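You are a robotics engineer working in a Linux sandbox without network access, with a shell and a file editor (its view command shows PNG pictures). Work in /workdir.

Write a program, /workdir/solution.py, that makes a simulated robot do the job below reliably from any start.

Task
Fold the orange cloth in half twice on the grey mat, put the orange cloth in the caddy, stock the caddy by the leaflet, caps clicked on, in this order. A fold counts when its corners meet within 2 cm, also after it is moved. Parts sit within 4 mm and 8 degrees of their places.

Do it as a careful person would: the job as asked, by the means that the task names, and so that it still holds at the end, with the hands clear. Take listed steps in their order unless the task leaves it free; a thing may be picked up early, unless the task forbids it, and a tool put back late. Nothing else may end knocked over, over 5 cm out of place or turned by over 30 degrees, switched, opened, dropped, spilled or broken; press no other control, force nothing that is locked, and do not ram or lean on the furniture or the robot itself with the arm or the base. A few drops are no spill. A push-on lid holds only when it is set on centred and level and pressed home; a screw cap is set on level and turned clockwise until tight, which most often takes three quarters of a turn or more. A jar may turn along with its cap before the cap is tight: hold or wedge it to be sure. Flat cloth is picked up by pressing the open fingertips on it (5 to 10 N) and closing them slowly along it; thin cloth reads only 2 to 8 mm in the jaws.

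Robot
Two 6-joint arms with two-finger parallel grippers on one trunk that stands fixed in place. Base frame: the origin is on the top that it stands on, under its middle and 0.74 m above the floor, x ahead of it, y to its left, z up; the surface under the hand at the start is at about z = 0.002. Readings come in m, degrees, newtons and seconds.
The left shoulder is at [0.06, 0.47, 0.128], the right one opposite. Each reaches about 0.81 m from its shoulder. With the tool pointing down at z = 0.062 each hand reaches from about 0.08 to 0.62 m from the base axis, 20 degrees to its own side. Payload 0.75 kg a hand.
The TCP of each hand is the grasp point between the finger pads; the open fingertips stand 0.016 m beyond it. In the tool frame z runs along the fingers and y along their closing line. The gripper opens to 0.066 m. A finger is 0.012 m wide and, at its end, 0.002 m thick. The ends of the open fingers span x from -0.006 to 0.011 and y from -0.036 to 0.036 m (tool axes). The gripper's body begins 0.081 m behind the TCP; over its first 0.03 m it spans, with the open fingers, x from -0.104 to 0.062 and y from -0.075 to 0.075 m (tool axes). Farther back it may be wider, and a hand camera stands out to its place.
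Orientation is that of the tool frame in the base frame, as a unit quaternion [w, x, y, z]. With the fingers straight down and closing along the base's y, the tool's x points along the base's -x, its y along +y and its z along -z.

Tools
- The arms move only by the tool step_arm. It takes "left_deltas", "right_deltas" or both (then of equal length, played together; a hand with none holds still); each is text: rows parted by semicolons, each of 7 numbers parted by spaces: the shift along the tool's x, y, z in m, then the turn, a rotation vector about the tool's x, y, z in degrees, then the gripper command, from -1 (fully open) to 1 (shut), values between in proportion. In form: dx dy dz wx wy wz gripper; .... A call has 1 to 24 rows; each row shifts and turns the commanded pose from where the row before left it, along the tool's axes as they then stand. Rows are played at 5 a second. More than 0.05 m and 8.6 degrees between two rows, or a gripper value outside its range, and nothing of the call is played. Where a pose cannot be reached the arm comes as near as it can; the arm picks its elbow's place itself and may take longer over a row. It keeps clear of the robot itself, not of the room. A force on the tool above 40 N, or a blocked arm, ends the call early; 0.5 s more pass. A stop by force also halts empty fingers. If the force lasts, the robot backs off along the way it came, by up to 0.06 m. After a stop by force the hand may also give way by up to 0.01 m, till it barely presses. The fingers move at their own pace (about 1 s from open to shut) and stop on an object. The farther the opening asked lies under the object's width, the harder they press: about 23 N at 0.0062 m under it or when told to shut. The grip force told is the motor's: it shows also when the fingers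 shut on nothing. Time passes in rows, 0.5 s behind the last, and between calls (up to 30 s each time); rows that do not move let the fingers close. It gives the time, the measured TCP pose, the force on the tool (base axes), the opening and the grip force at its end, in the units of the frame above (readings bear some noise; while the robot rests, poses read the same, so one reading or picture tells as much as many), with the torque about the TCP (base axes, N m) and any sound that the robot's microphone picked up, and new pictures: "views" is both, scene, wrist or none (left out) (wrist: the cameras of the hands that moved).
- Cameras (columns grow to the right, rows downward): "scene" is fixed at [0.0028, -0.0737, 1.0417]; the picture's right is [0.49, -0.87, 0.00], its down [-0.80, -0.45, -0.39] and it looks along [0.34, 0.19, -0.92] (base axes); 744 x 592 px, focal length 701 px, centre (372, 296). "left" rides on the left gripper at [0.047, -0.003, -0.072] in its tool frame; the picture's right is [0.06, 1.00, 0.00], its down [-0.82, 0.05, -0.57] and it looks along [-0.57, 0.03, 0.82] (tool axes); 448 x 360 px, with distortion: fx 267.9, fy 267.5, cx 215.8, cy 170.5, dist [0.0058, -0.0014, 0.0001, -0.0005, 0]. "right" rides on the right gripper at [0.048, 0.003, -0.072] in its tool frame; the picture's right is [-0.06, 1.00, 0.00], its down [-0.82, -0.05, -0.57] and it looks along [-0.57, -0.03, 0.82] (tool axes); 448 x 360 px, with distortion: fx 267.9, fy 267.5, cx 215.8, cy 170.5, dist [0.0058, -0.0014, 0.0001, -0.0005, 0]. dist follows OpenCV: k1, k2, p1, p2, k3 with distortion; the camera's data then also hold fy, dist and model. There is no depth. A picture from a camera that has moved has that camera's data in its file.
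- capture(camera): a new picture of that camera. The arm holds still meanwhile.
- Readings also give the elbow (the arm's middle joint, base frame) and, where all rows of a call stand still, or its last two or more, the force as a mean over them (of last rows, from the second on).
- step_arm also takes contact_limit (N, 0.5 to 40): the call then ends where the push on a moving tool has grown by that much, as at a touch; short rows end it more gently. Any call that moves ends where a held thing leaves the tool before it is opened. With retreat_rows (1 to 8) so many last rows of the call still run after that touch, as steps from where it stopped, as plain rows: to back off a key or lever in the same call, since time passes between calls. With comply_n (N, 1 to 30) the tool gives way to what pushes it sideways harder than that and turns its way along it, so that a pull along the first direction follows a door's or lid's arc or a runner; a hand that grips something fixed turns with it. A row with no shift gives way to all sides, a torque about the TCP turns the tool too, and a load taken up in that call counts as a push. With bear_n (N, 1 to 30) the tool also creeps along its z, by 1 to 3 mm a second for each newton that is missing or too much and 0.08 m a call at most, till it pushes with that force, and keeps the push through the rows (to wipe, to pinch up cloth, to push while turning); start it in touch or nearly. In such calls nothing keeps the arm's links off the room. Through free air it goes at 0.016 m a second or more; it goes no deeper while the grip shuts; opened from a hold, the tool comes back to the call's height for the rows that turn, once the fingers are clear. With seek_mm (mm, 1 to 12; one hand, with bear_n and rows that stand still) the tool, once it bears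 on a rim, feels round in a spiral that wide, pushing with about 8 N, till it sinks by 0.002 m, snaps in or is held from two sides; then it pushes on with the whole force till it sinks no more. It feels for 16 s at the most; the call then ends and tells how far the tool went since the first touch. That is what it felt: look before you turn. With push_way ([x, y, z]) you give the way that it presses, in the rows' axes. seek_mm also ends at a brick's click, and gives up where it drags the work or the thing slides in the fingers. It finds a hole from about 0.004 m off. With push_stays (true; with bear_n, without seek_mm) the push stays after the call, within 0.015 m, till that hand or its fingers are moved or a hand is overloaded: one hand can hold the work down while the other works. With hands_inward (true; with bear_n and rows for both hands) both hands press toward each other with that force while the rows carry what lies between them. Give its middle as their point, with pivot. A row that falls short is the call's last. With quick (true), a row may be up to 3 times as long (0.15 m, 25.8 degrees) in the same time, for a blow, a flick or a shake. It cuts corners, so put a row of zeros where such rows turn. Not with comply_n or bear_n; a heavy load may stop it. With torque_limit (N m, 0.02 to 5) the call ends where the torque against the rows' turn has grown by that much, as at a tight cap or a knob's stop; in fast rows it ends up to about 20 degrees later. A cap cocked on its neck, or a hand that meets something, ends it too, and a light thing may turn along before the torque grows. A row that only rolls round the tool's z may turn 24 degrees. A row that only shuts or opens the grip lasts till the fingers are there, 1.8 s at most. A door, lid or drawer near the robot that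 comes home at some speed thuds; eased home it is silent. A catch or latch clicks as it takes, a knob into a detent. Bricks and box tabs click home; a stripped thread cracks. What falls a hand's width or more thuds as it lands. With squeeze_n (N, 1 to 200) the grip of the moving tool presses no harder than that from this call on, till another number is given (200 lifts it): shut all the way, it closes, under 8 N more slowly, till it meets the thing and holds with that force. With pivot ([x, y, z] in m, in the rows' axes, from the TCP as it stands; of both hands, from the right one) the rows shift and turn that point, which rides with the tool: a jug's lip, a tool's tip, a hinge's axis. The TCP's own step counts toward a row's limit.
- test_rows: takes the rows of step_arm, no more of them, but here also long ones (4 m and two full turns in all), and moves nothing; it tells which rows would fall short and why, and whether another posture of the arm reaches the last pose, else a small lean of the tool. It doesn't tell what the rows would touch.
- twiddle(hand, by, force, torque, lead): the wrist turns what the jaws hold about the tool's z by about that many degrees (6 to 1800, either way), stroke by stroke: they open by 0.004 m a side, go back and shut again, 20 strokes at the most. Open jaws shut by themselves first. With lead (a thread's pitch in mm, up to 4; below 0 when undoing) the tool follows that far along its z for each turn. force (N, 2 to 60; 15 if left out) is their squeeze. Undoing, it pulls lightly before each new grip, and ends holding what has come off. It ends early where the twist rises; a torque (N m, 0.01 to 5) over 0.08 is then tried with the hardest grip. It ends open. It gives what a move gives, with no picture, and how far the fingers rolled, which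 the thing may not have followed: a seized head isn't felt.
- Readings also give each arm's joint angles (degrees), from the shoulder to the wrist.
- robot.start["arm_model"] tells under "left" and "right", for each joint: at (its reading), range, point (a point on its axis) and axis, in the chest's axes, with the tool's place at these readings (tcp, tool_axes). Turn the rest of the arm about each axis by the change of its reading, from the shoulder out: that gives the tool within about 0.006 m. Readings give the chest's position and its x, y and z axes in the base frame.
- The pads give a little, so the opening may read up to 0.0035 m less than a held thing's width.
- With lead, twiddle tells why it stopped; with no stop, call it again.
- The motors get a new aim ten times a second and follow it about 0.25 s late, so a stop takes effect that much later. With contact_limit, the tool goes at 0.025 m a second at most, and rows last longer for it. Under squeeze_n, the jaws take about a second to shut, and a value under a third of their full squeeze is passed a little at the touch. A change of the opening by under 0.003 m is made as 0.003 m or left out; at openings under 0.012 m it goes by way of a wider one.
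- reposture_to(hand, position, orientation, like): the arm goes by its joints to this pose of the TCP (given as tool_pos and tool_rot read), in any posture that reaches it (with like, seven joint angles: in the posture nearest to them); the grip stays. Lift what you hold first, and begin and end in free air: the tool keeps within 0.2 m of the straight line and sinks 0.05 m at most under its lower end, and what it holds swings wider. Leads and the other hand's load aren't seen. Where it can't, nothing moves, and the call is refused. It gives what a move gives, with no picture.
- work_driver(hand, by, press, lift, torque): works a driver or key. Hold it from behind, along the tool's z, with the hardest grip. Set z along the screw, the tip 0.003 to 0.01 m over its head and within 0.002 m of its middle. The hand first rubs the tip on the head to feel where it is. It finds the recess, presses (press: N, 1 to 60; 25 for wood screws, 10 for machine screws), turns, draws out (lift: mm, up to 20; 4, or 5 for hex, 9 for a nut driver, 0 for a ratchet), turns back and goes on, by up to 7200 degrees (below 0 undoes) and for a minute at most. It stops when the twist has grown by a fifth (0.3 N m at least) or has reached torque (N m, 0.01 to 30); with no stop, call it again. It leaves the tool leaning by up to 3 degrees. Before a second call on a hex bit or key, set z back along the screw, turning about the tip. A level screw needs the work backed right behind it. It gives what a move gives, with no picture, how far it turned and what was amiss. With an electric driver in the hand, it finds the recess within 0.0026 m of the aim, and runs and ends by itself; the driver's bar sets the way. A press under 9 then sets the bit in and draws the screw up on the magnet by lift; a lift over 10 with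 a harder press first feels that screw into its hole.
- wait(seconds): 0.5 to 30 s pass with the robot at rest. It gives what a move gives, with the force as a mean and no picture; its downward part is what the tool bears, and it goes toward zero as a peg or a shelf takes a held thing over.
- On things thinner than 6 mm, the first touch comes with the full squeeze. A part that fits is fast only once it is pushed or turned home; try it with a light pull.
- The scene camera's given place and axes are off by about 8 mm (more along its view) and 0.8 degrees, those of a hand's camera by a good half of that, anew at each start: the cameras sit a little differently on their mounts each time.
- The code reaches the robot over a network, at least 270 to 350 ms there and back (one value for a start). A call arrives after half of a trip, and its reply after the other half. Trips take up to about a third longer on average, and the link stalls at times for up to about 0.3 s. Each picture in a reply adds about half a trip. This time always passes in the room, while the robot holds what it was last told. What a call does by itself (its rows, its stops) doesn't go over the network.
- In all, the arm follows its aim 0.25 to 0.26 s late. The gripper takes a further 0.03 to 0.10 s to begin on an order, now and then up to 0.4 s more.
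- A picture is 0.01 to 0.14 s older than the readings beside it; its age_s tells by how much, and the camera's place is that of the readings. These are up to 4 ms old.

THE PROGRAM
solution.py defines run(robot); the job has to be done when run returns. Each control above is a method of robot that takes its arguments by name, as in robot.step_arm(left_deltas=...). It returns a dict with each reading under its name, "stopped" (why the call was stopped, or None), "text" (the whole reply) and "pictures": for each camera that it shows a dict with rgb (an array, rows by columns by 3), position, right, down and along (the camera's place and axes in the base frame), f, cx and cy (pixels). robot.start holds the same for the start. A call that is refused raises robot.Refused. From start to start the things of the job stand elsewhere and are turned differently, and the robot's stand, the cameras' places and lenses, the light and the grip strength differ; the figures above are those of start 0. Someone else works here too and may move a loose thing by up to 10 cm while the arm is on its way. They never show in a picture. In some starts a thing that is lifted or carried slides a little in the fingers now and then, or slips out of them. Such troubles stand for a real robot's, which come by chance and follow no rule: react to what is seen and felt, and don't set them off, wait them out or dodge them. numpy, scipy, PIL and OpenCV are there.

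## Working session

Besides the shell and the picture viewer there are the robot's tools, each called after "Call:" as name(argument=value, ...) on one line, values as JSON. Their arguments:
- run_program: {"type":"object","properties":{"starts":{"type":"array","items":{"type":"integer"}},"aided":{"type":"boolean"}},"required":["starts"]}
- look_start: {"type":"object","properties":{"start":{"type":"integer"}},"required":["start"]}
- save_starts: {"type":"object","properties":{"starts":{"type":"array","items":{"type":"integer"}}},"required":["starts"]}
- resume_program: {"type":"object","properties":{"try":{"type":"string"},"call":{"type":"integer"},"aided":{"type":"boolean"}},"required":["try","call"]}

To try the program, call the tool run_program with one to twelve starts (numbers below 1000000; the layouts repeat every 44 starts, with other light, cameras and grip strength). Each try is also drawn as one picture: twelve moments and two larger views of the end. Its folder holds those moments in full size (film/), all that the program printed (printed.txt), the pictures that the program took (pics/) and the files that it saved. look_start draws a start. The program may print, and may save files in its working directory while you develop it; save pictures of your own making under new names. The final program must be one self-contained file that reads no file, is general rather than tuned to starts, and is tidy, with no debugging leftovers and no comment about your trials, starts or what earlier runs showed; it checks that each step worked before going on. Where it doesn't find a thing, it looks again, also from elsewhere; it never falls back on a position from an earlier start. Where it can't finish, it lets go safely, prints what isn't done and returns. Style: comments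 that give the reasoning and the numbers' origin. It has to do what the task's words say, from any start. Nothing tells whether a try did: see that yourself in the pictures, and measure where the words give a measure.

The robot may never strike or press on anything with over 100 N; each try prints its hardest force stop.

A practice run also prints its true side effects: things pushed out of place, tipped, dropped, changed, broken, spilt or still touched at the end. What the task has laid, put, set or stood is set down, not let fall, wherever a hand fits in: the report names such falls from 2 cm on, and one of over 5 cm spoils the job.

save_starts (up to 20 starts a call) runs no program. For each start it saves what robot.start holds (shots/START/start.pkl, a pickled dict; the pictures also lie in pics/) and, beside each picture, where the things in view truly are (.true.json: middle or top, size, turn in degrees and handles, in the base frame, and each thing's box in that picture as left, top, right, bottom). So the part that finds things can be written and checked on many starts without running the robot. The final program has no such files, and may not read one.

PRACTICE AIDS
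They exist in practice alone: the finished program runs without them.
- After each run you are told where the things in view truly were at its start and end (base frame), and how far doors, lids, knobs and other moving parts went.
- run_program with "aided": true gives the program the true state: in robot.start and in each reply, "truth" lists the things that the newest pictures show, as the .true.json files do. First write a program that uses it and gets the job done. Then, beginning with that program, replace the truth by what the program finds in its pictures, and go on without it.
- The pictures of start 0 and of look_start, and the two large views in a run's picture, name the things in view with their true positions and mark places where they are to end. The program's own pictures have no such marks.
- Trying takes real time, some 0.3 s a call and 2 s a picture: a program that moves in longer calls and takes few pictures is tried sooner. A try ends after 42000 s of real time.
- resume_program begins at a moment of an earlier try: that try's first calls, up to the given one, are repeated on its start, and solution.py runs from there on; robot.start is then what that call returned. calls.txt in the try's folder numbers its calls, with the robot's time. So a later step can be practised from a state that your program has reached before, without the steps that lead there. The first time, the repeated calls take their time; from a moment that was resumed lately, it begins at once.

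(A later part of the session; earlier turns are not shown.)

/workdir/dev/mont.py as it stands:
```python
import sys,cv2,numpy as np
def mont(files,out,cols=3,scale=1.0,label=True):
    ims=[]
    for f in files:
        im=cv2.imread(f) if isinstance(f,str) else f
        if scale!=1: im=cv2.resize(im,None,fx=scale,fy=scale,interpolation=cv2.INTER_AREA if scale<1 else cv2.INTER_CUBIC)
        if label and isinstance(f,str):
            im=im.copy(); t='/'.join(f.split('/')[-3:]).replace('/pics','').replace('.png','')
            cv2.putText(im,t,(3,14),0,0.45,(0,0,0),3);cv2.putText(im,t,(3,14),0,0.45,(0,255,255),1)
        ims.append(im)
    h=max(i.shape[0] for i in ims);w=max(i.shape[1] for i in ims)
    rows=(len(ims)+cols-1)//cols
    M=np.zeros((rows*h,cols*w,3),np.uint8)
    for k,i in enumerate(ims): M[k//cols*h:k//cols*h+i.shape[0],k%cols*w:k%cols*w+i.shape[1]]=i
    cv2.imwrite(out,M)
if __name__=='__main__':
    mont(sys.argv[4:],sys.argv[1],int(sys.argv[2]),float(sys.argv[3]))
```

```bash
cd /workdir && cat src/g_fold.py
```

```text
# ---------------------------------------------------------------------------------------------
# Spreading and folding
# ---------------------------------------------------------------------------------------------

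def spread(arms, room, sheet, handled):
    """Hang the cloth by two neighbouring corners and lay it out, so that it trails as it lay.

    Gives the way that it was laid, 1 for ahead and -1 for back, or 0 if no such corners are in reach.
    handled: where the last tries pinched it or left its held corners; others are tried first.
    """
    options = []
    for doubt, ends in sheet.hems():
        for (left, right), way in zip(itertools.permutations(ends), (-1, 1)):
            turn = abs(wrap(heading(left[0] - right[0]) - 90))
            again = [sum(norm(corner - p) < 0.03 for p in handled) for corner, _, _ in ends]
            if turn < 100:
                options.append((doubt + turn / 10 + 30 * sum(again) + 150 * min(again), way, {"left": left, "right": right}))
    for doubt, way, corners in sorted((option for option in options if option[0] < 330), key=lambda option: option[0])[:6]:
        # The hem is held a little taut, and laid 0.02 beyond its place, which the tug takes back.
        ends = {side: work_place(room.world) + [way * (SIDE / 2 + 0.02), sign * (SIDE / 2 - 0.007), 0]
                for side, sign in zip(SHOULDER, (1, -1))}
        choices = {side: corner_choices(at_height(p, CLOTH_Z), along, across) for side, (p, along, across) in corners.items()}
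        turns = {side: wrap(along - corners[side][1]) for side, along in zip(SHOULDER, (-90, 90))}
        plan = plan_laying(room, choices, PINCH, ends, turns, 90 - 90 * way, glide(SIDE - 0.03, 0.04))
        if plan:
            dbg_pair(doubt, corners, way)  #DBG
            if take(arms, sheet, plan[0], PINCH):
                lay(arms, plan, 0.034)
                handled[:] = ends.values()
            else:
                handled += [corner for corner, _, _ in corners.values()]
            return way
    return 0


def toss(arms, room, sheet, count):
    """Hang the cloth by one point and draw it out over the mat, which turns other corners up."""
    place = work_place(room.world)
    points = [sheet.rim[k] + toward(inward) * 0.03 for _, k, inward in sheet.peaks()[:4]] + [sheet.middle]
    for way, p, side in itertools.product(np.roll([-60, 70, -90, 40], -count), points, ("right", "left")):
        choices = [(0, at_height(p, CLOTH_Z), (yaw, lean, 0)) for yaw in range(-180, 180, 20) for lean in LEANS]
        plan = plan_laying(room, {side: choices}, PINCH, {side: place + toward(way) * 0.13}, {side: 0}, way, glide(0.28, 0))
        if plan:
            dbg("## toss", side)  #DBG
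            if take(arms, sheet, plan[0], PINCH):
                lay(arms, plan, 0.034)
            return
    raise Trouble("the cloth lies out of reach")


def tug(arms, room, sheet, way):
    """Draw the cloth by two corners ahead (way 1) or back (-1); that unrolls the hem which trails.

    Shut fingertips do it by friction, as a pinch would roll another hem. They also go apart till
    the hem between them is taut. Says whether the corners are in reach.
    """
    frame = sheet.taut().frame(0)
    outward = {"left": 90 - 45 * way, "right": 45 * way - 90}
    corners = {side: sheet.nearest(frame[k] + toward(outward[side]) * 0.02)
               for side, k in zip(SHOULDER, (0, 3) if way > 0 else (1, 2))}
    across = corners["left"] - corners["right"]
    # Friction bends the soft arms toward each other, by 0.016 on the way out and 0.002 on the way back.
    apart = unit(across) * (np.clip(SIDE + 0.005 - norm(across), 0, 0.03) + (0.016 if way > 0 else 0.002)) / 2
    stance = best_stance(room, {side: [(0, at_height(p - toward(outward[side]) * 0.016, CLOTH_Z), (yaw, lean, 0))
                                       for yaw in range(0, 360, 20) for lean in LEANS]
                                for side, p in corners.items()}, 0, (0, 0.05))
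    dbg_plan([stance])  #DBG
    if stance and come_down(arms, sheet, stance, 0):
        # The stroke takes them 0.02 past the work place, which keeps them short of the parts.
        ahead = work_place(room.world)[0] - np.mean([p[0] for p in corners.values()])
        stroke = np.clip(SIDE / 2 + 0.02 + way * ahead, 0.025, 0.065)
        tracks = arms.track({side: [shifted(arms, side, toward(0) * way * stroke + apart * sign)]
                             for side, sign in zip(SHOULDER, (1, -1))}, 0.008)
        arms.play({side: [(arms.joints(side), 0)] * 4 + track + track[-1:] for side, track in tracks.items()}, bear_n=4)
        rise(arms, stance)
    return bool(stance)


def strip_places(world):
    """Frames where the strip may be laid, the best first.

    Both hands have to reach its far end, so it lies as far left as it may: on the mat, and with
    room for a finger between the far end of its crease and the caddy.
    """
    mat = world.pose("mat")[0]
    edge = mat[1] + MAT_HALF[0] - 0.006
    for way, less in sorted(itertools.product((84, 78, 90, 72, 96), np.arange(0, 0.06, 0.008)),
                            key=lambda option: abs(option[0] - 83) + 400 * option[1]):
        length, width = toward(way - 90) * SIDE, toward(way) * (SIDE / 2 + 0.005)
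        frame = np.array([width, 0 * width, length, length + width])
        ahead = mat[0] - MAT_HALF[1] + 0.016 - frame[:, 0].min()
        left = min(edge - frame[:, 1].max(), min(0.015, caddy_side(world) - 0.056) - frame[3, 1])
        yield frame + [ahead, left - less, MAT_TOP]


def fold_first(arms, room, sheet):
    """Both ends of the crease to be are pinched, so that the cloth hangs doubled, and it is laid down so."""
    frame = sheet.taut().frame(0)
    # The near half comes to lie on top, and would come out 0.006 too long if pinched at the middle.
    points = {side: (frame[near] + frame[far]) / 2 + unit(frame[near] - frame[far]) * less
              for side, near, far, less in (("left", 1, 0, 0.0035), ("right", 2, 3, 0.002))}
    choices = {}
    for side, other in itertools.permutations(points):
        inward = heading(points[other] - points[side])
        edge = sheet.edge(points[side] + toward(inward) * 0.05, inward + 180)
        choices[side] = edge_choices(at_height(edge, CLOTH_Z), inward)
    line = choices["left"][0][1] - choices["right"][0][1]
    for strip in strip_places(room.world):
        along, across = strip_axes(strip)
        if not all(plan_second(room, strip + [0.004, off, 0]) for off in (0.006, -0.006)):
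            continue
        turn = wrap(heading(along) - heading(line))
        middle = (strip[0] + strip[3]) / 2 - across * 0.015     # the crease falls beyond the fingers
        ends = {side: middle + sign * along * norm(line) / 2 for side, sign in zip(SHOULDER, (1, -1))}
        plan = plan_laying(room, choices, PINCH, ends, dict.fromkeys(SHOULDER, turn), heading(across), glide(SIDE / 2, 0.05))
        if plan:
            dbg("## way", round(heading(across)), (strip[[0, 3], :2] * 1e3).round().astype(int).tolist())  #DBG
            if take(arms, sheet, plan[0], PINCH, at_hems=True):
                lay(arms, plan)
            return
    raise Trouble("there is no room to fold the cloth")


GU=.013;GV=.033;LV=.048;PAT=.018;CZ=.016;CI=.03;CO=0;RZ=.016;WS=.009;CS=.007;CJ=.06


def strip_axes(frame):
    """Along the strip toward the robot, and across it from the hems to the crease."""
    near_crease, near_hems, far_hems, far_crease = frame
    return unit(near_hems - far_hems + near_crease - far_crease), unit(near_crease - near_hems + far_crease - far_hems)


def inner_finger(place):
    """Where the left hand's nip holds the upper layer."""
    tip, (yaw, _, _) = place
    return tip + toward(yaw - 90) * NIP / 2


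def plan_page(room, frame, held):
    """Routes on which the hands turn the strip's far half over like a page, or None.

    The right one banks, so that what it holds is nearly turned over, and the left one tilts away
    from it as the parts leave room. They stop short by as much cloth as lies in and round their fingers.
    """
    def usable(side, pose):
        return reachable(side, *pose) and room.clearance(pose, 0.04) > 0.012

    def beside(other, back, z, ahead):
        tip = at_height(frame[0] - across * 0.012 - along * (back + (held - frame[3]) @ along - 0.01), z)
        tilts = sorted(itertools.product(range(0, 41, 8), range(2, 45, 8)), key=lambda t: t[0] + abs(t[1] - 35))
        poses = (tip_pose(tip, (heading(-along), ahead - less, -tilt)) for less, tilt in tilts)
        return next((pose for pose in poses if usable("left", pose) and hands_gap({"left": pose, "right": other}) > 0.012), None)

    along, across = strip_axes(frame)
    for bank, lean in ((40, 0), (36, 5), (30, 10)):
        right = [tip_pose(at_height(frame[1] + across * GU - along * back, z), (heading(across), lean + more, -bank * share))
                 for back, z, more, share in ((0.21, 0.06, 28, -0.25), (0.16, 0.088, 24, 0), (0.115, 0.085, 18, 0.35),
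                                              (0.07, 0.055, 6, 0.85), (GV + 0.005, 0.03, 0, 1), (GV, RZ, 0, 1))]
        if all(usable("right", pose) for pose in right):
            left = [beside(other, *stop) for other, stop in zip(right, (
                (0.185, 0.074, 15), (0.15, 0.083, 8), (0.11, 0.08, 0), (0.07, 0.054, -4), (LV + 0.005, 0.031, -5), (LV, 0.02, -5)))]
            if all(left):
                return {"left": left, "right": right}
    return None


def plan_second(room, frame):
    """The left hand's stance at the far end of the crease, and the routes of plan_page(); or None."""
    along, across = strip_axes(frame)
    # The crease is a loop about 0.01 high, which the views from the hems' side show 0.004 too far out.
    choices = [(2 * off + 1000 * inset + 2 * abs(bank - 15), frame[3] + along * inset - across * 0.004, (heading(-along) - off, lean, -bank))
               for inset in (0.014, 0.022) for off in (0, 10, 20, 30) for lean in range(0, 46, 5) for bank in (0, 5, 10, 15)]
    stance = best_stance(room, {"left": choices}, NIP, (0, 0.05))
    page = stance and plan_page(room, frame, inner_finger(stance["left"]))
    dbg_second(stance, page)  #DBG
    return page and (stance, page)


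def wall_route(frame, stance, turned):
    """The left hand's arc about the diagonal from the far hems' corner, to 5 degrees past upright."""
    along, across = strip_axes(frame)
    diagonal, outward = unit(along + across), unit(across - along)
    tip = inner_finger(stance) + along * 0.005
    foot = frame[2] + diagonal * ((tip - frame[2]) @ diagonal) - outward * WS
    radius = (tip - foot) @ outward - 0.008     # the cloth bends round rather than sharply
    route = [tip_pose(at_height(tip, 0.018), stance[1])]
    for angle, (_, R) in zip(np.radians(np.linspace(25, 95, 5)), between("left", route[0], turned, np.linspace(0.2, 1, 5))):
        route.append((foot + radius * (outward * np.cos(angle) + UP * np.sin(angle)) - R @ TIP, R))
    return route


def clamp_wall(arms, frame):
    """Lower the right hand's jaws round the wall near its foot, and shut them. Says whether they hold two layers.

    The inner finger must not touch what lies on the mat, or it drags the upper layer along.
    """
    along, across = strip_axes(frame)
    diagonal, foot = unit(along + across), frame[2] + unit(along - across) * (CO + WS)
    for inset in (CI, CI + 0.008):
        outside, stance = ({"right": (foot + diagonal * way, (heading(diagonal), 35, 0))} for way in (0.006, inset))
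        arms.jaws["right"] = CJ
        arms.move("right", raised(outside, 0.07)["right"], rest=1)
        arms.move("right", raised(stance, CZ + 0.014)["right"], step=0.01, rest=1)
        arms.settle(raised(stance, CZ + 0.008), 0.002, 2)
        arms.move("right", raised(stance, CZ)["right"], rest=1)
        dbg_snap(arms, "down"); dbg_rel(arms, "down")  #DBG
        shut_shifting(arms, "right", unit(along - across) * CS)
        dbg("pinch", arms.opening("left"), arms.opening("right")); dbg_rel(arms, "shut")  #DBG
        if arms.opening("right") > 0.0018:
            return True
        arms.set_jaws({"right": CJ}, rows=2)
    rise(arms, ["right"], 0.15)
    return False


def fold_second(arms, room, sheet):
    """A pinch takes only the layer on top. So the left hand lifts the far end by the crease, till it
    stands like a wall along a diagonal; there the right hand can take both layers by their faces."""
    frame = sheet.frame(FOLD_WAY) + UP * MAT_TOP
    along, across = strip_axes(frame)
    dbg_rel(arms, "start", heading(across))  #DBG
    plan = plan_second(room, frame)
    if not plan:
        return
    stance, page = plan
    dbg_plan([stance])  #DBG
    arms.jaws["right"] = CJ
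    travel(arms, {"right": tip_pose(at_height(frame[2], SAFE_Z), (heading(along + across), 35, 0))})
    if not come_down(arms, sheet, stance, NIP, 0.007):
        return
    dbg_more(arms, "astride", "left")  #DBG
    if not nip(arms, "left", toward(stance["left"][1][0] - 90)):
        return let_go(arms, stance)
    dbg_more(arms, "nipped", "left")  #DBG
    wall = wall_route(frame, stance["left"], page["left"][0])
    arms.move("left", wall[0], rest=1)
    arms.move("left", *wall[1:], step=0.01, rest=1)
    dbg_more(arms, "wall", "left")  #DBG
    if not (holds_cloth(arms, "left") and clamp_wall(arms, frame)):
        arms.move("left", *wall[-2::-1], step=0.01)
        return let_go(arms, stance)
    arms.move_all({side: route[:-1] for side, route in page.items()}, step=0.012, rest=1)
    arms.move_all({side: route[-1:] for side, route in page.items()}, step=0.006, rest=1)
    dbg_rel(arms, "low"); dbg_snap(arms, "low"); dbg("pinch", [arms.opening(s) for s in SHOULDER], arms.tip("right")[2].round(4))  #DBG

    # Half-open jaws would drag the flap along. They open wide, with the lower finger staying where it is.
    arms.set_jaws({"left": NIP, "right": 0.012})
    track = arms.track({"right": [shifted(arms, "right", unit(UP - along) * 0.013)]}, 0.0045)["right"]
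    arms.play({"right": [(joints, opening) for (joints, _), opening in zip(track + track[-1:], np.linspace(0.012, 0.04, len(track) + 1))]})
    dbg_more(arms, "o40", "left")  #DBG
    arms.move_all({"left": [shifted(arms, "left", UP * z) for z in (0.02, 0.05, 0.12)],
                   "right": [shifted(arms, "right", along * way + UP * z) for way, z in ((0.03, 0), (0.035, 0.03), (0.02, 0.06))]}, step=0.01)
    dbg_rel(arms, "laid")  #DBG
    stance = {"right": (frame[1] + unit(across - along) * PAT, (heading(across - along), 0, 0))}
    arms.jaws["right"] = 0.016
    travel(arms, {"left": PARKED["left"], **raised(stance, 0.05)})
    lower(arms, stance, 0.008)
    arms.play({"right": [(arms.joints("right"), 0.016)] * 8}, **downward(arms, "right"))
    rise(arms, stance)
    dbg_rel(arms, "patted")  #DBG


def flaws(sheet, way, length, width):
    """How far the sides are off a rectangle's, and how far its corners lie off the outline."""
    sides, gaps = sheet.shape(way)
    return sides - [length, width, length, width], gaps


def is_flat(sheet, slack=0.005):
    # The bridged outline reads 0.005 large, and its corners lie up to 0.006 beyond the cloth's.
    sides, gaps = flaws(sheet.taut(), 0, SIDE + 0.005, SIDE + 0.005)
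    return sheet.area > 0.99 - 2 * slack and max(*np.abs(sides), *gaps) < 0.009 + slack


def is_strip(sheet):
    sides, gaps = flaws(sheet, FOLD_WAY, SIDE / 2 + 0.003, SIDE)
    return 0.48 < sheet.area < 0.57 and np.abs(sides - [0, 0.004, 0, 0.004]).max() < 0.018 and gaps.max() < 0.017


def is_packet(sheet):
    sides, gaps = flaws(sheet, FOLD_WAY, SIDE / 2, SIDE / 2)
    return 0.23 < sheet.area < 0.3 and np.abs(sides).max() < 0.014 and gaps.max() < 0.014


def flatten(arms, room, count):
    """Spread and tug the cloth till it lies flat and square. Gives it as it then lies."""
    way, areas, handled = 0, [], []
    for rounds in range(30):
        sheet = look_at_cloth(arms)
        dbg_look(arms, sheet, 0)  #DBG
        # Each spreading adds creases, so the demands ease as the rounds go by.
        if is_flat(sheet, min(0.0004 * rounds, 0.005)):
            return sheet
        # Tugs go to and fro, the first against the way it was laid, as long as two of them gain anything.
        areas.append(sheet.area)
        if way and sheet.area > 0.86 and (len(areas) < 4 or len(areas) < 6 and areas[-1] > areas[-3] + 0.015):
            way = -way
            if tug(arms, room, sheet, way):
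                continue
        way, areas = spread(arms, room, sheet, handled), []
        if not way:
            toss(arms, room, sheet, next(count))
    raise Trouble("the cloth could not be spread")


def is_stowed(sheet, world):
    """Whether it lies within the tray's walls, still about a quarter of the cloth in size."""
    beyond = np.abs(world.own("caddy", sheet.rim) - TRAY_MIDDLE)[:, :2] - TRAY_HALF
    dbg("beyond", beyond.max(0))  #DBG
    return beyond.max() < 0.02 and 0.19 < sheet.area < 0.31


SH_=.06;SA=8;SI=.018;SE=.08


def stow(arms, room, sheet):
    """Draw the packet over the tray's wall by the corner where both creases meet.

    Hung up it would curl into a cone, in which the layers part; trailing low they keep together.
    It meets the wall corner first, so that its sides ride up, and swings in line inside the tray.
    """
    _, free, _, closed = sheet.frame(FOLD_WAY)
    trail, tray = heading(closed - free), room.world.point("caddy", TRAY_MIDDLE)
    inward = 90 + wrap(heading(room.world.pose("caddy")[1][:, 0]), 90)
    # The inner finger stands on four layers. Banked, the outer one still reaches the mat and takes them all.
    choices = [(0, at_height(closed - toward(trail) * SI, MAT_TOP), (trail + 90 * flip, lean, 9 * flip))
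               for flip in (1, -1) for lean in LEANS]
    stops = [at_height(closed - toward(trail) * 0.03, SH_)]
    stops += [at_height(tray + rot_z(inward - 45 + SA) @ [ahead, left, 0], z) for ahead, left, z in (
        (-0.13, 0, SH_), (-0.06, 0.003, SH_), (0, 0.006, SH_ - 0.005), (0.045, 0.009, 0.04), (SE, 0.011, 0.016))]
    for stance in good_stances(room, {"left": choices}, WIDE_NIP, (0, 0.05)):
        plan, lag = [stance], trail
        for before, tip in zip([stops[0], *stops], stops):
            # The wrist follows the packet, which swings in like a trailer on a bar of 0.12.
            step = at_height(tip - before, 0)
            lag += wrap(heading(step) - lag) * (1 - np.exp(-norm(step) / 0.12))
            plan.append(plan[-1] and carried(room, plan[-1], {"left": tip}, {"left": stance["left"][1][0] + lag - trail}))
        dbg_plan(plan)  #DBG
        if plan[-1]:
            break
    else:
        raise Trouble("there is no way to draw the cloth into the caddy")
    travel(arms, {"right": PARKED["right"]})
    if come_down(arms, sheet, stance, WIDE_NIP, 0.009):
        if nip(arms, "left", -toward(trail), 5):
            dbg("pinch", arms.opening("left"))  #DBG
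            for place in plan[1:]:
                arms.move("left", tip_pose(*place["left"]), step=0.01)
                dbg_trail(arms)  #DBG
        let_go(arms, stance)


def fold_and_stow(arms, room):
    """Each step starts from what a look finds; after a poor one the cloth is spread out again."""
    count = itertools.count()
    for _ in range(3):
        sheet = flatten(arms, room, count)
        for lies_ready, step in ((is_flat, fold_first), (is_strip, fold_second), (is_packet, stow)):
            for _ in range(3):
                if lies_ready(sheet):
                    step(arms, room, sheet)
                    sheet = look_at_cloth(arms, step is stow)
                    dbg_look(arms, sheet, [fold_first, fold_second, stow].index(step) + 1)  #DBG
                    if step is fold_second: dbg_stroke(arms, room, sheet)  #DBG
                    if step is stow and is_stowed(sheet, room.world):
                        return
        toss(arms, room, sheet, next(count))
    raise Trouble("the cloth is not folded and in the caddy")
```

```bash
cd /workdir && cat src/g_cloth.py src/i_run.py
```

```text
# ---------------------------------------------------------------------------------------------
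# Handling the cloth
# ---------------------------------------------------------------------------------------------

PINCH = 0.032       # a narrower pinch raises too low a pleat to hold
NIP = 0.026         # wide enough to straddle a crease
WIDE_NIP = 0.05     # and the corner of a packet
FOLD_WAY = 84       # about the heading that the first crease faces; both hands then reach both of its ends
LEANS = range(-30, 46, 5)
BANKS = (0, -15, 15, -30, 30, -45, 45)


def raised(stance, z):
    """Poses with the lowest corner of the fingertips, which are 0.01 wide, at this height."""
    return {side: tip_pose(at_height(tip, z + 0.005 * abs(np.sin(np.radians(angles[1])))), angles)
            for side, (tip, angles) in stance.items()}


def one_step(poses):
    return {side: [pose] for side, pose in poses.items()}


def shifted(arms, side, shift):
    p, R = arms.pose(side)
    return p + shift, R


def rise(arms, sides, height=0.05):
    return arms.move_all({side: [shifted(arms, side, UP * 0.02), shifted(arms, side, UP * height)]
                          for side in sides}, step=0.012)


def downward(arms, side, force=5):
    """The options with which a call presses straight down; 5 N take hold of cloth."""
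    return {"bear_n": force, "push_way": (-arms.pose(side)[1][2]).round(4).tolist()}


def lower(arms, stance, top):
    """Bring the fingertips to just over the cloth; the arms are too stiff to go further unfelt."""
    arms.move_all(one_step(raised(stance, top + 0.012)), step=0.01, rest=1)
    arms.settle(raised(stance, top + 0.008), 0.0015)
    arms.move_all(one_step(raised(stance, top + 0.004)), rest=1)


def come_down(arms, sheet, stance, opening, top=CLOTH_Z, at_hems=False):
    """Lower the hands after a close look. Gives the stance as that mends it, or None if the cloth is gone.

    Only hands at a flat hem are mended: the camera looks aslant, and so misplaces what is raised.
    """
    arms.jaws.update(dict.fromkeys(stance, opening))
    travel(arms, raised(stance, top + 0.05), look=True)
    mended = {}
    for side, (tip, angles) in stance.items():
        view = arms.view(side)
        shift = sheet.shift_in(view, tip) if at_hems else 0
        if shift is None or not sheet.still_in(view, tip):
            dbg("## GONE")  #DBG
            return None
        mended[side] = tip + shift, angles
    lower(arms, mended, top)
    return mended


def holds_cloth(arms, side):
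    """One layer reads 0.0012, a pleat 0.002 and more, and empty fingers less than 0.0005."""
    return arms.opening(side) > 0.001


def pinch(arms, side, place, inward, top, attempts=3):
    """Press and shut the lowered fingers. Where the edge slides out of them, they try further in."""
    (tip, angles), opening = place, arms.jaws[side]
    for attempt in range(attempts):
        if attempt:
            arms.jaws[side] = opening
            rise(arms, [side], 0.025)
            lower(arms, {side: (tip + toward(inward) * 0.003 * attempt, angles)}, top)
        arms.play({side: [(arms.joints(side), opening)] * 5}, squeeze_n=200, **downward(arms, side))
        # Under a limit to their squeeze the jaws shut within the one row.
        arms.play({side: [(arms.joints(side), 0)]}, squeeze_n=20, **downward(arms, side))
        dbg("pinch", side, arms.opening(side))  #DBG
        if holds_cloth(arms, side):
            return True
    return False


def shut_shifting(arms, side, shift, **options):
    """Shut the jaws while the hand shifts. It starts a row ahead, as the arm follows later than the jaws."""
    rows = int((arms.jaws[side] + 0.002) / 0.0072) + 1
    track = arms.track({side: [shifted(arms, side, shift)]}, norm(shift) / rows)[side]
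    openings = np.linspace(arms.jaws[side], 0.013, len(track))
    arms.play({side: [(joints, opening) for (joints, _), opening in zip(track, openings)]}, squeeze_n=200, **options)
    arms.play({side: [(arms.joints(side), 0)]}, squeeze_n=20, **options)


def nip(arms, side, inward, force=3):
    """Take a crease that the lowered fingers straddle. Says whether they hold it.

    The hand goes inward as the jaws close, so the finger on the cloth stays put and drags no layer
    over another.
    """
    arms.play({side: [(arms.joints(side), arms.jaws[side])] * 5}, squeeze_n=200, **downward(arms, side, force))
    shut_shifting(arms, side, inward * (arms.jaws[side] / 2 + 0.001), **downward(arms, side, force))
    return holds_cloth(arms, side)


def lift(arms, stance):
    """Lift the pinched cloth a little. Says whether all hands hold it; if not, all let go."""
    if all(holds_cloth(arms, side) for side in stance):
        arms.move_all(one_step(raised(stance, 0.04)), step=0.008, tied=True)
        if all(holds_cloth(arms, side) for side in stance):
            return True
    dbg("## MISS", [arms.opening(side) for side in stance])  #DBG
    arms.move_all(one_step(raised(stance, 0.014)), step=0.008, tied=True)
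    let_go(arms, stance)
    return False


def take(arms, sheet, stance, opening, top=CLOTH_Z, at_hems=False):
    """Come down, pinch and lift. Says whether all hands hold the cloth."""
    stance = come_down(arms, sheet, stance, opening, top, at_hems)
    if not stance:
        return False
    for side, place in stance.items():
        pinch(arms, side, place, heading(sheet.middle - place[0]), top)
    return lift(arms, stance)


def let_go(arms, sides, opening=0.026):
    arms.set_jaws(dict.fromkeys(sides, opening), rows=2)
    rise(arms, sides)


def swung(before, after):
    """Routes from stance to stance. Two hands go round their middle, which keeps the cloth taut."""
    steps = np.linspace(0, 1, 7)
    routes = {side: between(side, tip_pose(*before[side]), tip_pose(*after[side]), steps) for side in after}
    if len(routes) == 2:
        tips = [np.array([p + R @ TIP for p, R in routes[side]]) for side in SHOULDER]
        lines = tips[0] - tips[1]
        slack = (np.linspace(norm(lines[0]), norm(lines[-1]), len(steps)) - norm(lines))[:, None] * unit(lines)
        for side, sign in zip(SHOULDER, (1, -1)):
            routes[side] = [(p + sign * gap / 2, R) for (p, R), gap in zip(routes[side], slack)]
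    return {side: route[1:] for side, route in routes.items()}


def lay(arms, plan, opening=0.026):
    """Follow a plan of plan_laying() and let go. If one hand loses the cloth, the other lays it down."""
    paces = [(0.015, 2), (0.015, 4)] + [(0.012, 0)] * (len(plan) - 4) + [(0.006, 1)]   # the rests calm its swing
    for k, (step, rest) in enumerate(paces, 1):
        routes = swung(plan[1], plan[2]) if k == 2 else {side: [tip_pose(*place)] for side, place in plan[k].items()}
        if not (arms.move_all(routes, step=step, rest=rest, tied=True)
                or arms.move_all({side: route[-1:] for side, route in routes.items()}, step=step, rest=rest, tied=True)):
            dbg("## STOP", arms.reply["stopped"])  #DBG
            break
        dbg_leg(arms, k)  #DBG
    dbg("laid with", [arms.opening(side) for side in plan[0]], [arms.reply[side + "_contact_force"] for side in plan[0]])  #DBG
    let_go(arms, plan[0], opening)


def corner_choices(corner, along, across):
    """Pinches at a corner with the pleat along one edge, so that it sends no wave into the cloth."""
    tip = corner + toward(along) * 0.009 + toward(across) * (PINCH / 2 + 0.004)
    return [(2 * abs(off), tip, (along + flip + off, lean, 0))
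            for flip in (0, 180) for off in range(-48, 49, 8) for lean in LEANS]


def edge_choices(edge, inward):
    """Pinches whose pleat runs inward from an edge."""
    return [(3 * abs(off), edge + toward(inward) * 0.01, (inward + flip + off, lean, 0))
            for flip in (0, 180) for off in (0, -6, 6, -12, 12) for lean in LEANS]


def carried(room, before, tips, yaws):
    """The next stance: at these places, at about these yaws and tilted as need be.

    No wrist may pass the end of its range: it would roll back the long way and wring the cloth.
    """
    choices = {}
    for side, (_, (yaw, *tilt)) in before.items():
        roll = wrist_roll(side, before[side]) - (yaws[side] - yaw)
        places = [(2 * abs(off) + np.hypot(lean - tilt[0], bank - tilt[1]), tips[side], (yaws[side] + off, lean, bank))
                  for off in (0, -12, 12, -24, 24) for lean in LEANS for bank in {tilt[1], *BANKS}]
        choices[side] = [choice for choice in places if abs(wrist_roll(side, choice[1:]) - roll) < 130]
    return best_stance(room, choices, 0)


def glide(length, drag):
    """Stops (way still to go, height) that brush a hanging cloth's hem on the mat and lay it down.

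    The hands go further than they sink, by drag, which sweeps the hem back and pulls it straight.
    """
    return [(length + drag, length + 0.02), (length - 0.025, length - 0.03), (0.012, 0.03), (0, 0.014)]


def plan_laying(room, choices, opening, ends, turns, way, stops):
    """Stances that pinch the cloth, lift it straight up, turn it and go along way to the ends, or None."""
    for stance in good_stances(room, choices, opening, (0, 0.05)):
        yaws = {side: angles[0] for side, (_, angles) in stance.items()}
        legs = [({side: at_height(tip, stops[0][1]) for side, (tip, _) in stance.items()}, yaws)]
        legs += [({side: at_height(end - toward(way) * back, z) for side, end in ends.items()},
                  {side: yaws[side] + turns[side] for side in stance}) for back, z in stops]
        plan = [stance]
        for tips, turned in legs:
            plan.append(plan[-1] and carried(room, plan[-1], tips, turned))
        dbg_plan(plan)  #DBG
        if plan[-1]:
            return plan
    return None
# ---------------------------------------------------------------------------------------------
# The job
# ---------------------------------------------------------------------------------------------

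def withdraw(arms):
    """Open both hands, which hold nothing aloft, and take them clear."""
    arms.set_jaws({side: max(0.026, min(arms.opening(side) + 0.012, FULL_OPENING)) for side in SHOULDER}, rows=2)
    travel(arms, PARKED)


def run(robot):
    arms = Arms(robot, World())
    room, to_do = Room(arms.world), ["cloth", *(step[0] for step in LEAFLET)]
    try:
        views = survey(arms)
        dbg_save("survey", arms)  #DBG
        find_loose(arms, room, [view for view in views if view.side == HAND][:len(SURVEY)])
        fold_and_stow(arms, room)
        to_do.remove("cloth")
        look_round(arms, room)
        for name, *place in LEAFLET:
            stock(arms, room, name, place)
            to_do.remove(name)
    except (Trouble, robot.Refused) as reason:
        print(f"Not done: {', '.join(to_do)} ({reason}).")
    withdraw(arms)
```

```bash
cd /workdir && cat dev/c.sh; bash dev/c.sh 128 2>&1 | cut -c1-330 | head -60; grep -h "rel \(patted\|stroked\)" runs/128_start*/dbg.txt | cut -c1-200 | head -40
```

```text
# c.sh run : one line per start
for d in /workdir/runs/$1*; do echo -n "${d##*_start}: "; grep -h '^sheet\|^## \(pair\|toss\|MISS\|GONE\|STOP\|GAP\)\|Trouble:\|Error' $d/dbg.txt | sed 's/^## //; s/^sheet \(.\)[a-z]* \([0-9.]*\) .*\] \(MIS \([0-9]*\)\)\? unseen.*/\1\2(\4)/; s/()//; s/\([a-z]\)0\./\1./; s/pair /P/' | cut -c1-60 | tr '\n' ' '; echo; done
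0: l.433 P155b 3-0 l.821 P131b 2-3 l.964 l.995 s.527(11) p.282(13) toss right l.266 P201b x-2 STOP stopped in row 8 (right hand): the arm was blocked; the l.303 P194b 1-2 l.880 l.960 l.946 l.965 P178b 1-2 l.978 l1.019 s.524(3) p.262(25) toss right l.490 P172b x-x l.752 P141f 0-1 l.944 l.966 l.979 l.997 l.999 l1.002 P152f 0-1 l.9
1: l.374 P155f 3-2 l.928 l1.002 s.528(13) p.271(17) t.265(12) 
10: l.402 P190f 3-2 l.900 l.990 l1.003 l1.010 s.534(9) p.271(9) t.254(11) 
11: l.363 P166b 3-0 l.983 l1.007 l1.030 s.537(13) p.274(14) t.253(14) 
14: l.405 P164f 3-2 l.987 l1.015 l1.024 s.536(10) p.245(50) t.244(40) 
16: l.406 P177b 3-0 l.970 l1.008 s.528(6) p.274(14) t.252(11) 
17: l.357 P146b 3-0 l.955 l1.012 l1.022 s.530(7) p.268(15) t.262(15) 
2: l.291 P200f 3-2 l.952 l1.014 l1.020 l1.023 P166b 0-1~ l.945 l1.007 s.530(17) p.269(15) t.252(15) 
3: l.385 P200f 3-2 l.947 l1.021 l1.023 s.535(9) p.276(11) t.264(15) 
5: l.374 P140b 3-0 l.962 l1.016 s.534(9) p.273(15) t.253(18) 
6: l.301 P194b 0-2 l.415 P193f 0~-1 l.926 l1.009 s.538(11) p.269(16) t.271(16) 
8: l.378 P165f 3-2 l.938 l1.016 s.534(9) p.267(17) t.262(15) 
rel patted [[8, -149, 6], [13, -138, 10], [2, -138, 5], [4, -136, 6]]
rel stroked [[8, -152, 5], [13, -142, 9], [2, -138, 5], [4, -136, 5]]
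rel patted [[-2, -113, 6], [-3, -116, 15], [-6, -138, 6], [-6, -135, 8]]
rel stroked [[-1, -120, 7], [-1, -120, 11], [-6, -138, 6], [-6, -135, 8]]
rel patted [[7, -136, 9], [-2, -135, 14], [6, -139, 5], [2, -144, 14]]
rel stroked [[5, -140, 11], [-2, -140, 17], [6, -139, 6], [2, -145, 14]]
rel patted [[6, -130, 6], [9, -126, 9], [4, -139, 3], [4, -143, 6]]
rel stroked [[7, -130, 6], [10, -129, 9], [4, -139, 3], [4, -143, 6]]
rel patted [[2, -140, 6], [10, -138, 8], [2, -139, 3], [7, -141, 4]]
rel stroked [[2, -142, 6], [10, -141, 8], [2, -139, 3], [7, -141, 4]]
rel patted [[5, -134, 5], [3, -127, 12], [0, -138, 3], [-1, -135, 5]]
rel stroked [[5, -137, 4], [4, -131, 12], [0, -138, 3], [-1, -135, 5]]
rel patted [[-15, -92, 11], [0, -130, 9], [1, -139, 3], [3, -139, 7]]
rel stroked [[-13, -94, 12], [2, -135, 9], [1, -139, 3], [3, -139, 7]]
rel patted [[12, -134, 7], [10, -127, 10], [5, -138, 3], [8, -134, 5]]
rel stroked [[12, -134, 7], [11, -131, 9], [5, -138, 3], [8, -134, 5]]
rel patted [[4, -133, 7], [7, -125, 10], [3, -138, 3], [2, -134, 5]]
rel stroked [[4, -134, 8], [9, -127, 9], [3, -138, 3], [3, -134, 6]]
rel patted [[-4, -136, 13], [8, -137, 16], [-2, -133, 6], [3, -144, 9]]
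rel stroked [[-4, -137, 15], [8, -138, 20], [-2, -133, 6], [4, -144, 9]]
rel patted [[-3, -143, 12], [7, -139, 13], [3, -139, 3], [4, -139, 5]]
rel stroked [[-1, -147, 12], [8, -142, 13], [3, -139, 3], [5, -140, 4]]
rel patted [[-4, -143, 5], [-1, -128, 7], [4, -138, 3], [1, -128, 5]]
rel stroked [[-4, -146, 5], [0, -132, 7], [4, -138, 3], [2, -128, 5]]
rel patted [[7, -143, 8], [6, -133, 17], [1, -138, 3], [1, -137, 6]]
rel stroked [[7, -147, 5], [8, -138, 15], [1, -138, 3], [1, -136, 6]]
rel patted [[5, -133, 11], [9, -127, 11], [4, -139, 3], [3, -141, 4]]
rel stroked [[5, -136, 11], [11, -130, 11], [4, -139, 3], [3, -141, 5]]
```

```bash
cd /workdir && cat dev/hook.py | head -150; cat dev/sv.py; ls runs/128_start14
```

```text
# ---- dev only ----
import pickle, os, sys, time, traceback
np.set_printoptions(precision=4, suppress=True, linewidth=220)
LOG = []; TAG = ['']; OFF = [0]
def dbg(*a):
    with open('dbg.txt', 'a') as f: print(*a, file=f)
def dbg_tag(t): TAG[0] = t; dbg('##', t)
def dbg_img(name, im):
    os.makedirs('dbg', exist_ok=True); cv2.imwrite('dbg/%03d_%s.jpg' % (len(LOG) - 1, name), im)
def dbg_move(arms, tracks, options):
    r = arms.reply; LOG[-1][1]['_state'] = arms.world.state.copy()
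    extra = [l for l in r['text'].split('\n') if not l.startswith(('left_', 'right_', 'chest', 'left joints', 'right joints', 'time_s', 'truth', 'stops so far'))]
    g=hands_gap({s:arms.pose(s) for s in SHOULDER})
    if g<.012:dbg('## GAP %.0f'%(g*1e3))
    for s in tracks:
        dbg('%3d %4.0f' % (len(LOG) - 1, r['time_s']), s[0], 'n%d' % len(tracks[s]), np.round(arms.tip(s), 4), 'e', np.round(difference(arms.pose(s), arms.world.tool_pose(s, tracks[s][-1][0])), 1), 'F', r[s + '_contact_force'], 'op', r[s + '_opening'], r[s + '_grasp_force'], options or '', str(extra)[:300] if extra else '')
def dbg_truth(name):
    for _, r in LOG[::-1]:
        for t in r.get('truth', []):
            if t['name'] == name: return t
class Rec:
    def __init__(s, robot):
        s.r = robot; s.start = robot.start; s.Refused = robot.Refused; LOG.append(('start', dict(robot.start)))
    def __getattr__(s, name):
        def f(**k):
            r = getattr(s.r, name)(**k); d = dict(r); d['_call'] = (name, k); LOG.append((TAG[0], d)); return r
        return f
def dbg_key(r): return tuple(np.round(np.r_[r['time_s'], r['left_tool_pos'], r['right_tool_pos']], 4).tolist())
def dbg_save(name, arms, **extra):
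    """state for resuming at the present call"""
    a = {k: v for k, v in vars(arms).items() if k not in ('robot', 'world', 'reply')}
    pickle.dump((dbg_key(arms.reply), dict(vars(arms.world)), a, extra), open('state_%s_%d.pkl' % (name, OFF[0] + len(LOG) - 1), 'wb'))
    dbg('saved', name, OFF[0] + len(LOG) - 1, arms.reply['time_s'])
def dbg_resume(robot):
    """arms, extra for a resumed try, or None"""
    import glob
    if robot.start['time_s'] == 0: return None
    key = np.array(dbg_key(robot.start)); best = None
    for f in glob.glob('/workdir/runs/*/state_*.pkl'):
        try: k, w, a, extra = pickle.load(open(f, 'rb'))
        except Exception: continue
        d = np.abs(np.array(k) - key) @ np.r_[0.001, np.ones(6)]
        if best is None or d < best[0]: best = d, f, w, a, extra
    d, f, w, a, extra = best; dbg('resumed', f, d); OFF[0] = int(f[:-4].split('_')[-1])
    world = World(); vars(world).update(w); arms = Arms(robot, world); vars(arms).update({k: v for k, v in a.items() if k not in ('told', 'lead')})
    return arms, extra
def dbg_begin(robot):
    got = dbg_resume(robot)
    if got: return got[0]
    arms = Arms(robot, World()); survey(arms); w = arms.world
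    for s in SHOULDER: dbg(s, np.round(w.arm(s), 1))
    for t, n in (('mat', 'grey mat'), ('caddy', 'teal cleaning caddy')): dbg(t, w.pose(t)[0], heading(w.pose(t)[1][:, 0]), dbg_truth(n))
    dbg_save('survey', arms); return arms
def dev_run(robot, main):
    try: main(Rec(robot))
    except Exception: dbg(traceback.format_exc()); print(traceback.format_exc().split("\n")[-2][-120:])
    finally:
        for _, r in LOG:
            if 'pictures' in r: r['pictures'] = {c: {**P, 'rgb': None, 'png': cv2.imencode('.png', P['rgb'])[1]} for c, P in r['pictures'].items()}
        pickle.dump(LOG, open('log.pkl', 'wb'))
LIKE = []
def dbg_like(*a): LIKE.append(a)
SH=dict(zip(['bottle','blower','tube','pot','blue cap','black cap','lid'],['white spray bottle','red air blower','yellow swab tube','green putty pot','blue bottle cap','black tube cap','green pot lid']))
def dbg_name(): return os.getcwd().split('/')[-1].replace('start','')
def dbg_part(v,poses,tag):
    if not LOG:return
    im=cv2.resize(np.ascontiguousarray(v.rgb[...,::-1]),None,fx=2,fy=2,interpolation=cv2.INTER_CUBIC)
    P=[PARTS[n].outline(v,p)[0] for n,p in poses]+[v.world.point('caddy',e.at) for e in(CADDY_EDGES,RIM_EDGES)];P=np.vstack(P)
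    for p in v.pixels(P)[v.depth(P)>.02]:cv2.circle(im,tuple(np.clip((p+.5)*2-.5,-1e4,1e4).round().astype(int).tolist()),2,(255,0,255),-1)
    cv2.putText(im,dbg_name()+' %d '%(len(LOG)-1)+tag,(3,40),0,1.4,(0,255,255),3);dbg_img('P_'+tag.replace(' ',''),im)
def dbg_lost(arms,name,load):
    dbg('## LOST',name,'held' if load else 'pick',arms.reply['stopped'])
    if 'truth' in LOG[0][1]:arms.robot.capture(camera='scene');dbg(dbg_truth(SH[name]))
def dbg_result(arms,room,name):
    if 'truth' not in LOG[0][1]:return
    arms.robot.capture(camera='left');t=dbg_truth(SH[name]);c=dbg_truth('teal cleaning caddy');own=(np.array(t['centre'])-c['centre'])@rot_z(c['yaw'])
    dbg('## RESULT',name,((np.r_[own[:2],t['foot_top_z'][0]]-room.stocked[name])*1e3).round(1),t['tilt'],'caddy',c['centre'][:2],c['yaw'])
def dbg_held(arms,load,own=None):
    v=arms.view('left');dbg_part(v,[(load.name,load.pose(v.tool))],'held '+load.name)
    if 'truth' not in LOG[0][1]:return
    t=dbg_truth(SH[load.name]);c=dbg_truth('teal cleaning caddy');f=load.pose(arms.pose('left'))[0]
    tp=arms.world.point('caddy',(at_height(np.array(t['centre'])-c['centre'],0))@rot_z(c['yaw']))
    d=(at_height(tp,t['foot_top_z'][0])-f)@arms.pose('left')[1]
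    dbg('true',(d*1e3).round(1),t['tilt'],'' if own is None else ('off',((tp-arms.world.point('caddy',own))@arms.pose('left')[1]*1e3)[:2].round(1).tolist()))
def dbg_at(arms,load,aim,f=''):
    dbg("at",f,((load.pose(arms.pose(HAND))[0]-aim)@arms.pose(HAND)[1]*[1e3,1e3,-1e3]).round(1),arms.reply["left_contact_force"][2],(arms.reply["stopped"] or "")[:12],arms.snaps)
HEMS=[]
def dbg_hem(e,d):HEMS.append((e,d))
VIEWS=[[]];CORN=[None]
def dbg_views(v):VIEWS[0]=v
def dbg_shift(arms):
    t=dbg_truth('grey mat');p,R=arms.world.pose('mat');A=rot_z(wrap(heading(R[:,0])-90,180))
    return lambda q:at_height(p+A@(np.array(q)-t['top']),q[2])
def dbg_corners(arms):
    t=dbg_truth('orange cloth')
    if not t:return np.zeros((0,3))
    f=dbg_shift(arms);c=CORN[0]=np.array([f(q) for q in t['own_corners']])
    dbg('cloth',(c*1e3).round().astype(int).tolist(),t['lies_open'],t['top_z'],'sides',(norm(c-np.roll(c,1,0))*1e3).round().astype(int),'diag',(norm(c[:2]-c[2:])*1e3).round().astype(int))
    return c
def dbg_pair(d,corners,way=0):
    c=CORN[0];f=lambda p:'?' if c is None else (lambda d:str(d.argmin()) if d.min()<.012 else '%d~'%d.argmin() if d.min()<.03 else 'x')(norm(c[:,:2]-p[:2]))
    dbg('## pair','%d%s'%(d,'b' if way<0 else 'f'),'-'.join(f(v[0]) for v in corners.values()))
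def dbg_plan(x):dbg('plan',[{s[0]:np.round(np.r_[st[s][0][:2]*1e3,wrap(st[s][1][0]),st[s][1][1:]]).astype(int).tolist() for s in st} if st else None for st in x])
def dbg_look(arms,sh,folds,way=None):
    tag=['heap' if len([1 for t,_ in LOG if t])==0 else 'laid','strip','packet','tray'][folds];dbg_tag(tag);c=dbg_corners(arms)
    sides,gaps=sh.shape([0,FOLD_WAY,FOLD_WAY,FOLD_WAY][folds]);m=''
    if len(c) and folds:
        D=norm(c[:,None]-c);m='MIS %d'%(1e3*(np.sort(D,1)[:,1].max() if folds==1 else D.max()))
    dbg('sheet %s %.3f'%(tag,sh.area),(sides*1e3).round().astype(int).tolist(),(gaps*1e3).round().astype(int).tolist(),m,'unseen',sh.unseen)
    dbg_sheet(sh,c,tag,.19 if folds<2 else .12);dbg_save(tag,arms)
def dbg_sheet(sh,c,tag,half=.19):
    cell=half/300;u=np.arange(half,-half,-cell)[:600];m=sh.middle;X,Y=np.meshgrid(m[0]+u,m[1]+u,indexing='ij');P=np.stack([X,Y,X*0+.004],-1)
    acc=np.zeros((600,600,3));n=np.zeros((600,600,1))
    for v in VIEWS[0]:
        px=v.pixels(P).astype(np.float32);im=cv2.remap(np.ascontiguousarray(v.rgb[...,::-1]),px[...,0],px[...,1],cv2.INTER_CUBIC);s=v.sees(P)[...,None];acc+=im*s;n+=s
    im=(acc/np.maximum(n,1)).astype(np.uint8);f=lambda p:(int((m[1]+half-p[1])/cell),int((m[0]+half-p[0])/cell))
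    for k,p in enumerate(c):cv2.circle(im,f(p),4,(0,255,0),2);cv2.putText(im,str(k),f(p),0,1,(255,255,255),2)
    cv2.putText(im,dbg_name()+' '+tag,(3,40),0,1.4,(0,255,255),3);dbg_img('S_'+tag,im)

FILM=[0]
def dbg_leg(arms,k):
    if not FILM[0]:return
    r=arms.robot.capture(camera='scene');P=r['pictures']['scene'];t=dbg_truth('orange cloth');c=np.array(t['own_corners']);D=norm(c[:,None]-c)
    m=np.array(t['centre'])-P['position'];u=int(P['cx']+P['f']*(m@P['right'])/(m@P['along']));v=int(P['cy']+P['f']*(m@P['down'])/(m@P['along']))
    im=np.pad(P['rgb'][...,::-1],((200,200),(200,200),(0,0)))[v+90:v+310,u+90:u+310];im=cv2.resize(np.ascontiguousarray(im),(600,600),interpolation=cv2.INTER_CUBIC)
    cv2.putText(im,'leg%d %d'%(k,D.max()*1e3),(3,40),0,1.4,(0,255,255),3);dbg_img('S_leg',im);dbg('leg',k,(c*1e3).round().astype(int).tolist(),[(arms.tip(s)*1e3).round().astype(int).tolist() for s in SHOULDER])
def variant(V):
    """next variant of a batch of resumes"""
    try:k=int(open('/workdir/dev/count').read())
    except Exception:k=0
    open('/workdir/dev/count','w').write(str(k+1));dbg('pinch variant',V[k%len(V)]);return V[k%len(V)]

def dbg_snap(arms,name,side='right'):
    im=cv2.resize(np.ascontiguousarray(arms.view(side).rgb[0:300,70:370,::-1]),(600,600),interpolation=cv2.INTER_CUBIC);cv2.putText(im,dbg_name()+' '+name,(3,40),0,1.4,(0,255,255),3);dbg_img('T_'+name.replace(' ',''),im)
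REL={}
def dbg_rel(arms,tag,inward=None):
    """corners as upper 1, lower 1, lower 2, upper 2: outward, along, up"""
    if 'truth' not in LOG[0][1]:return
    arms.robot.capture(camera='scene');c=np.array(dbg_truth('orange cloth')['own_corners'])
    if inward is not None:REL['u']=-toward(inward)
    u=REL['u'];v=np.cross(UP,u)
    if tag=='start':
        a=[k for k in range(4) if c[k]@v>c.mean(0)@v];pairs=[(k,[j for j in((k+1)%4,(k-1)%4) if j not in a][0]) for k in a];pairs.sort(key=lambda p:-c[list(p),2].sum()-.3*(c[list(p)]@u).sum())
        REL['k']=[pairs[0][0],pairs[1][0],pairs[1][1],pairs[0][1]]
    c=c[REL['k']]
    if inward is not None:REL['o']=c[1:3].mean(0)
    o=REL['o'];dbg('rel',tag,(np.c_[(c-o)@u,(c-o)@v,c[:,2]]*1e3).round().astype(int).tolist())
def dbg_ends(arms,points,ways,tag):
    for p,way in zip(points,ways):
        R=tool_rot(way,0);cam=at_height(p,.13)-toward(way)*.045;pose=cam-R@[.047,0,-.072],R;arms.jaws['right']=FULL_OPENING
"""sv.py 'runglob,runglob' pattern cols scale : montage of saved debug images"""
import sys,glob;sys.path.insert(0,'/workdir/dev')
from mont import mont
fs=[f for r in sys.argv[1].split(',') for d in sorted(glob.glob('/workdir/runs/'+r)) for f in sorted(set(g for p in sys.argv[2].split(',') for g in glob.glob(d+'/dbg/*'+p+'*.jpg')))]
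mont(fs,'/workdir/dev/v/a.png',int(sys.argv[3]),float(sys.argv[4]),False);print(len(fs))
calls.txt
dbg
dbg.txt
film
film.png
log.pkl
pics
printed.txt
solution.py
state_after_149.pkl
state_before_137.pkl
state_laid_28.pkl
state_laid_49.pkl
state_laid_62.pkl
state_laid_73.pkl
state_packet_133.pkl
state_strip_93.pkl
state_survey_25.pkl
state_tray_167.pkl
```

```bash
cd /workdir && python dev/sv.py '128_start14,128_start16,128_start5,128_start8' S_packet,T_before 5 .45
```

```text
20
```

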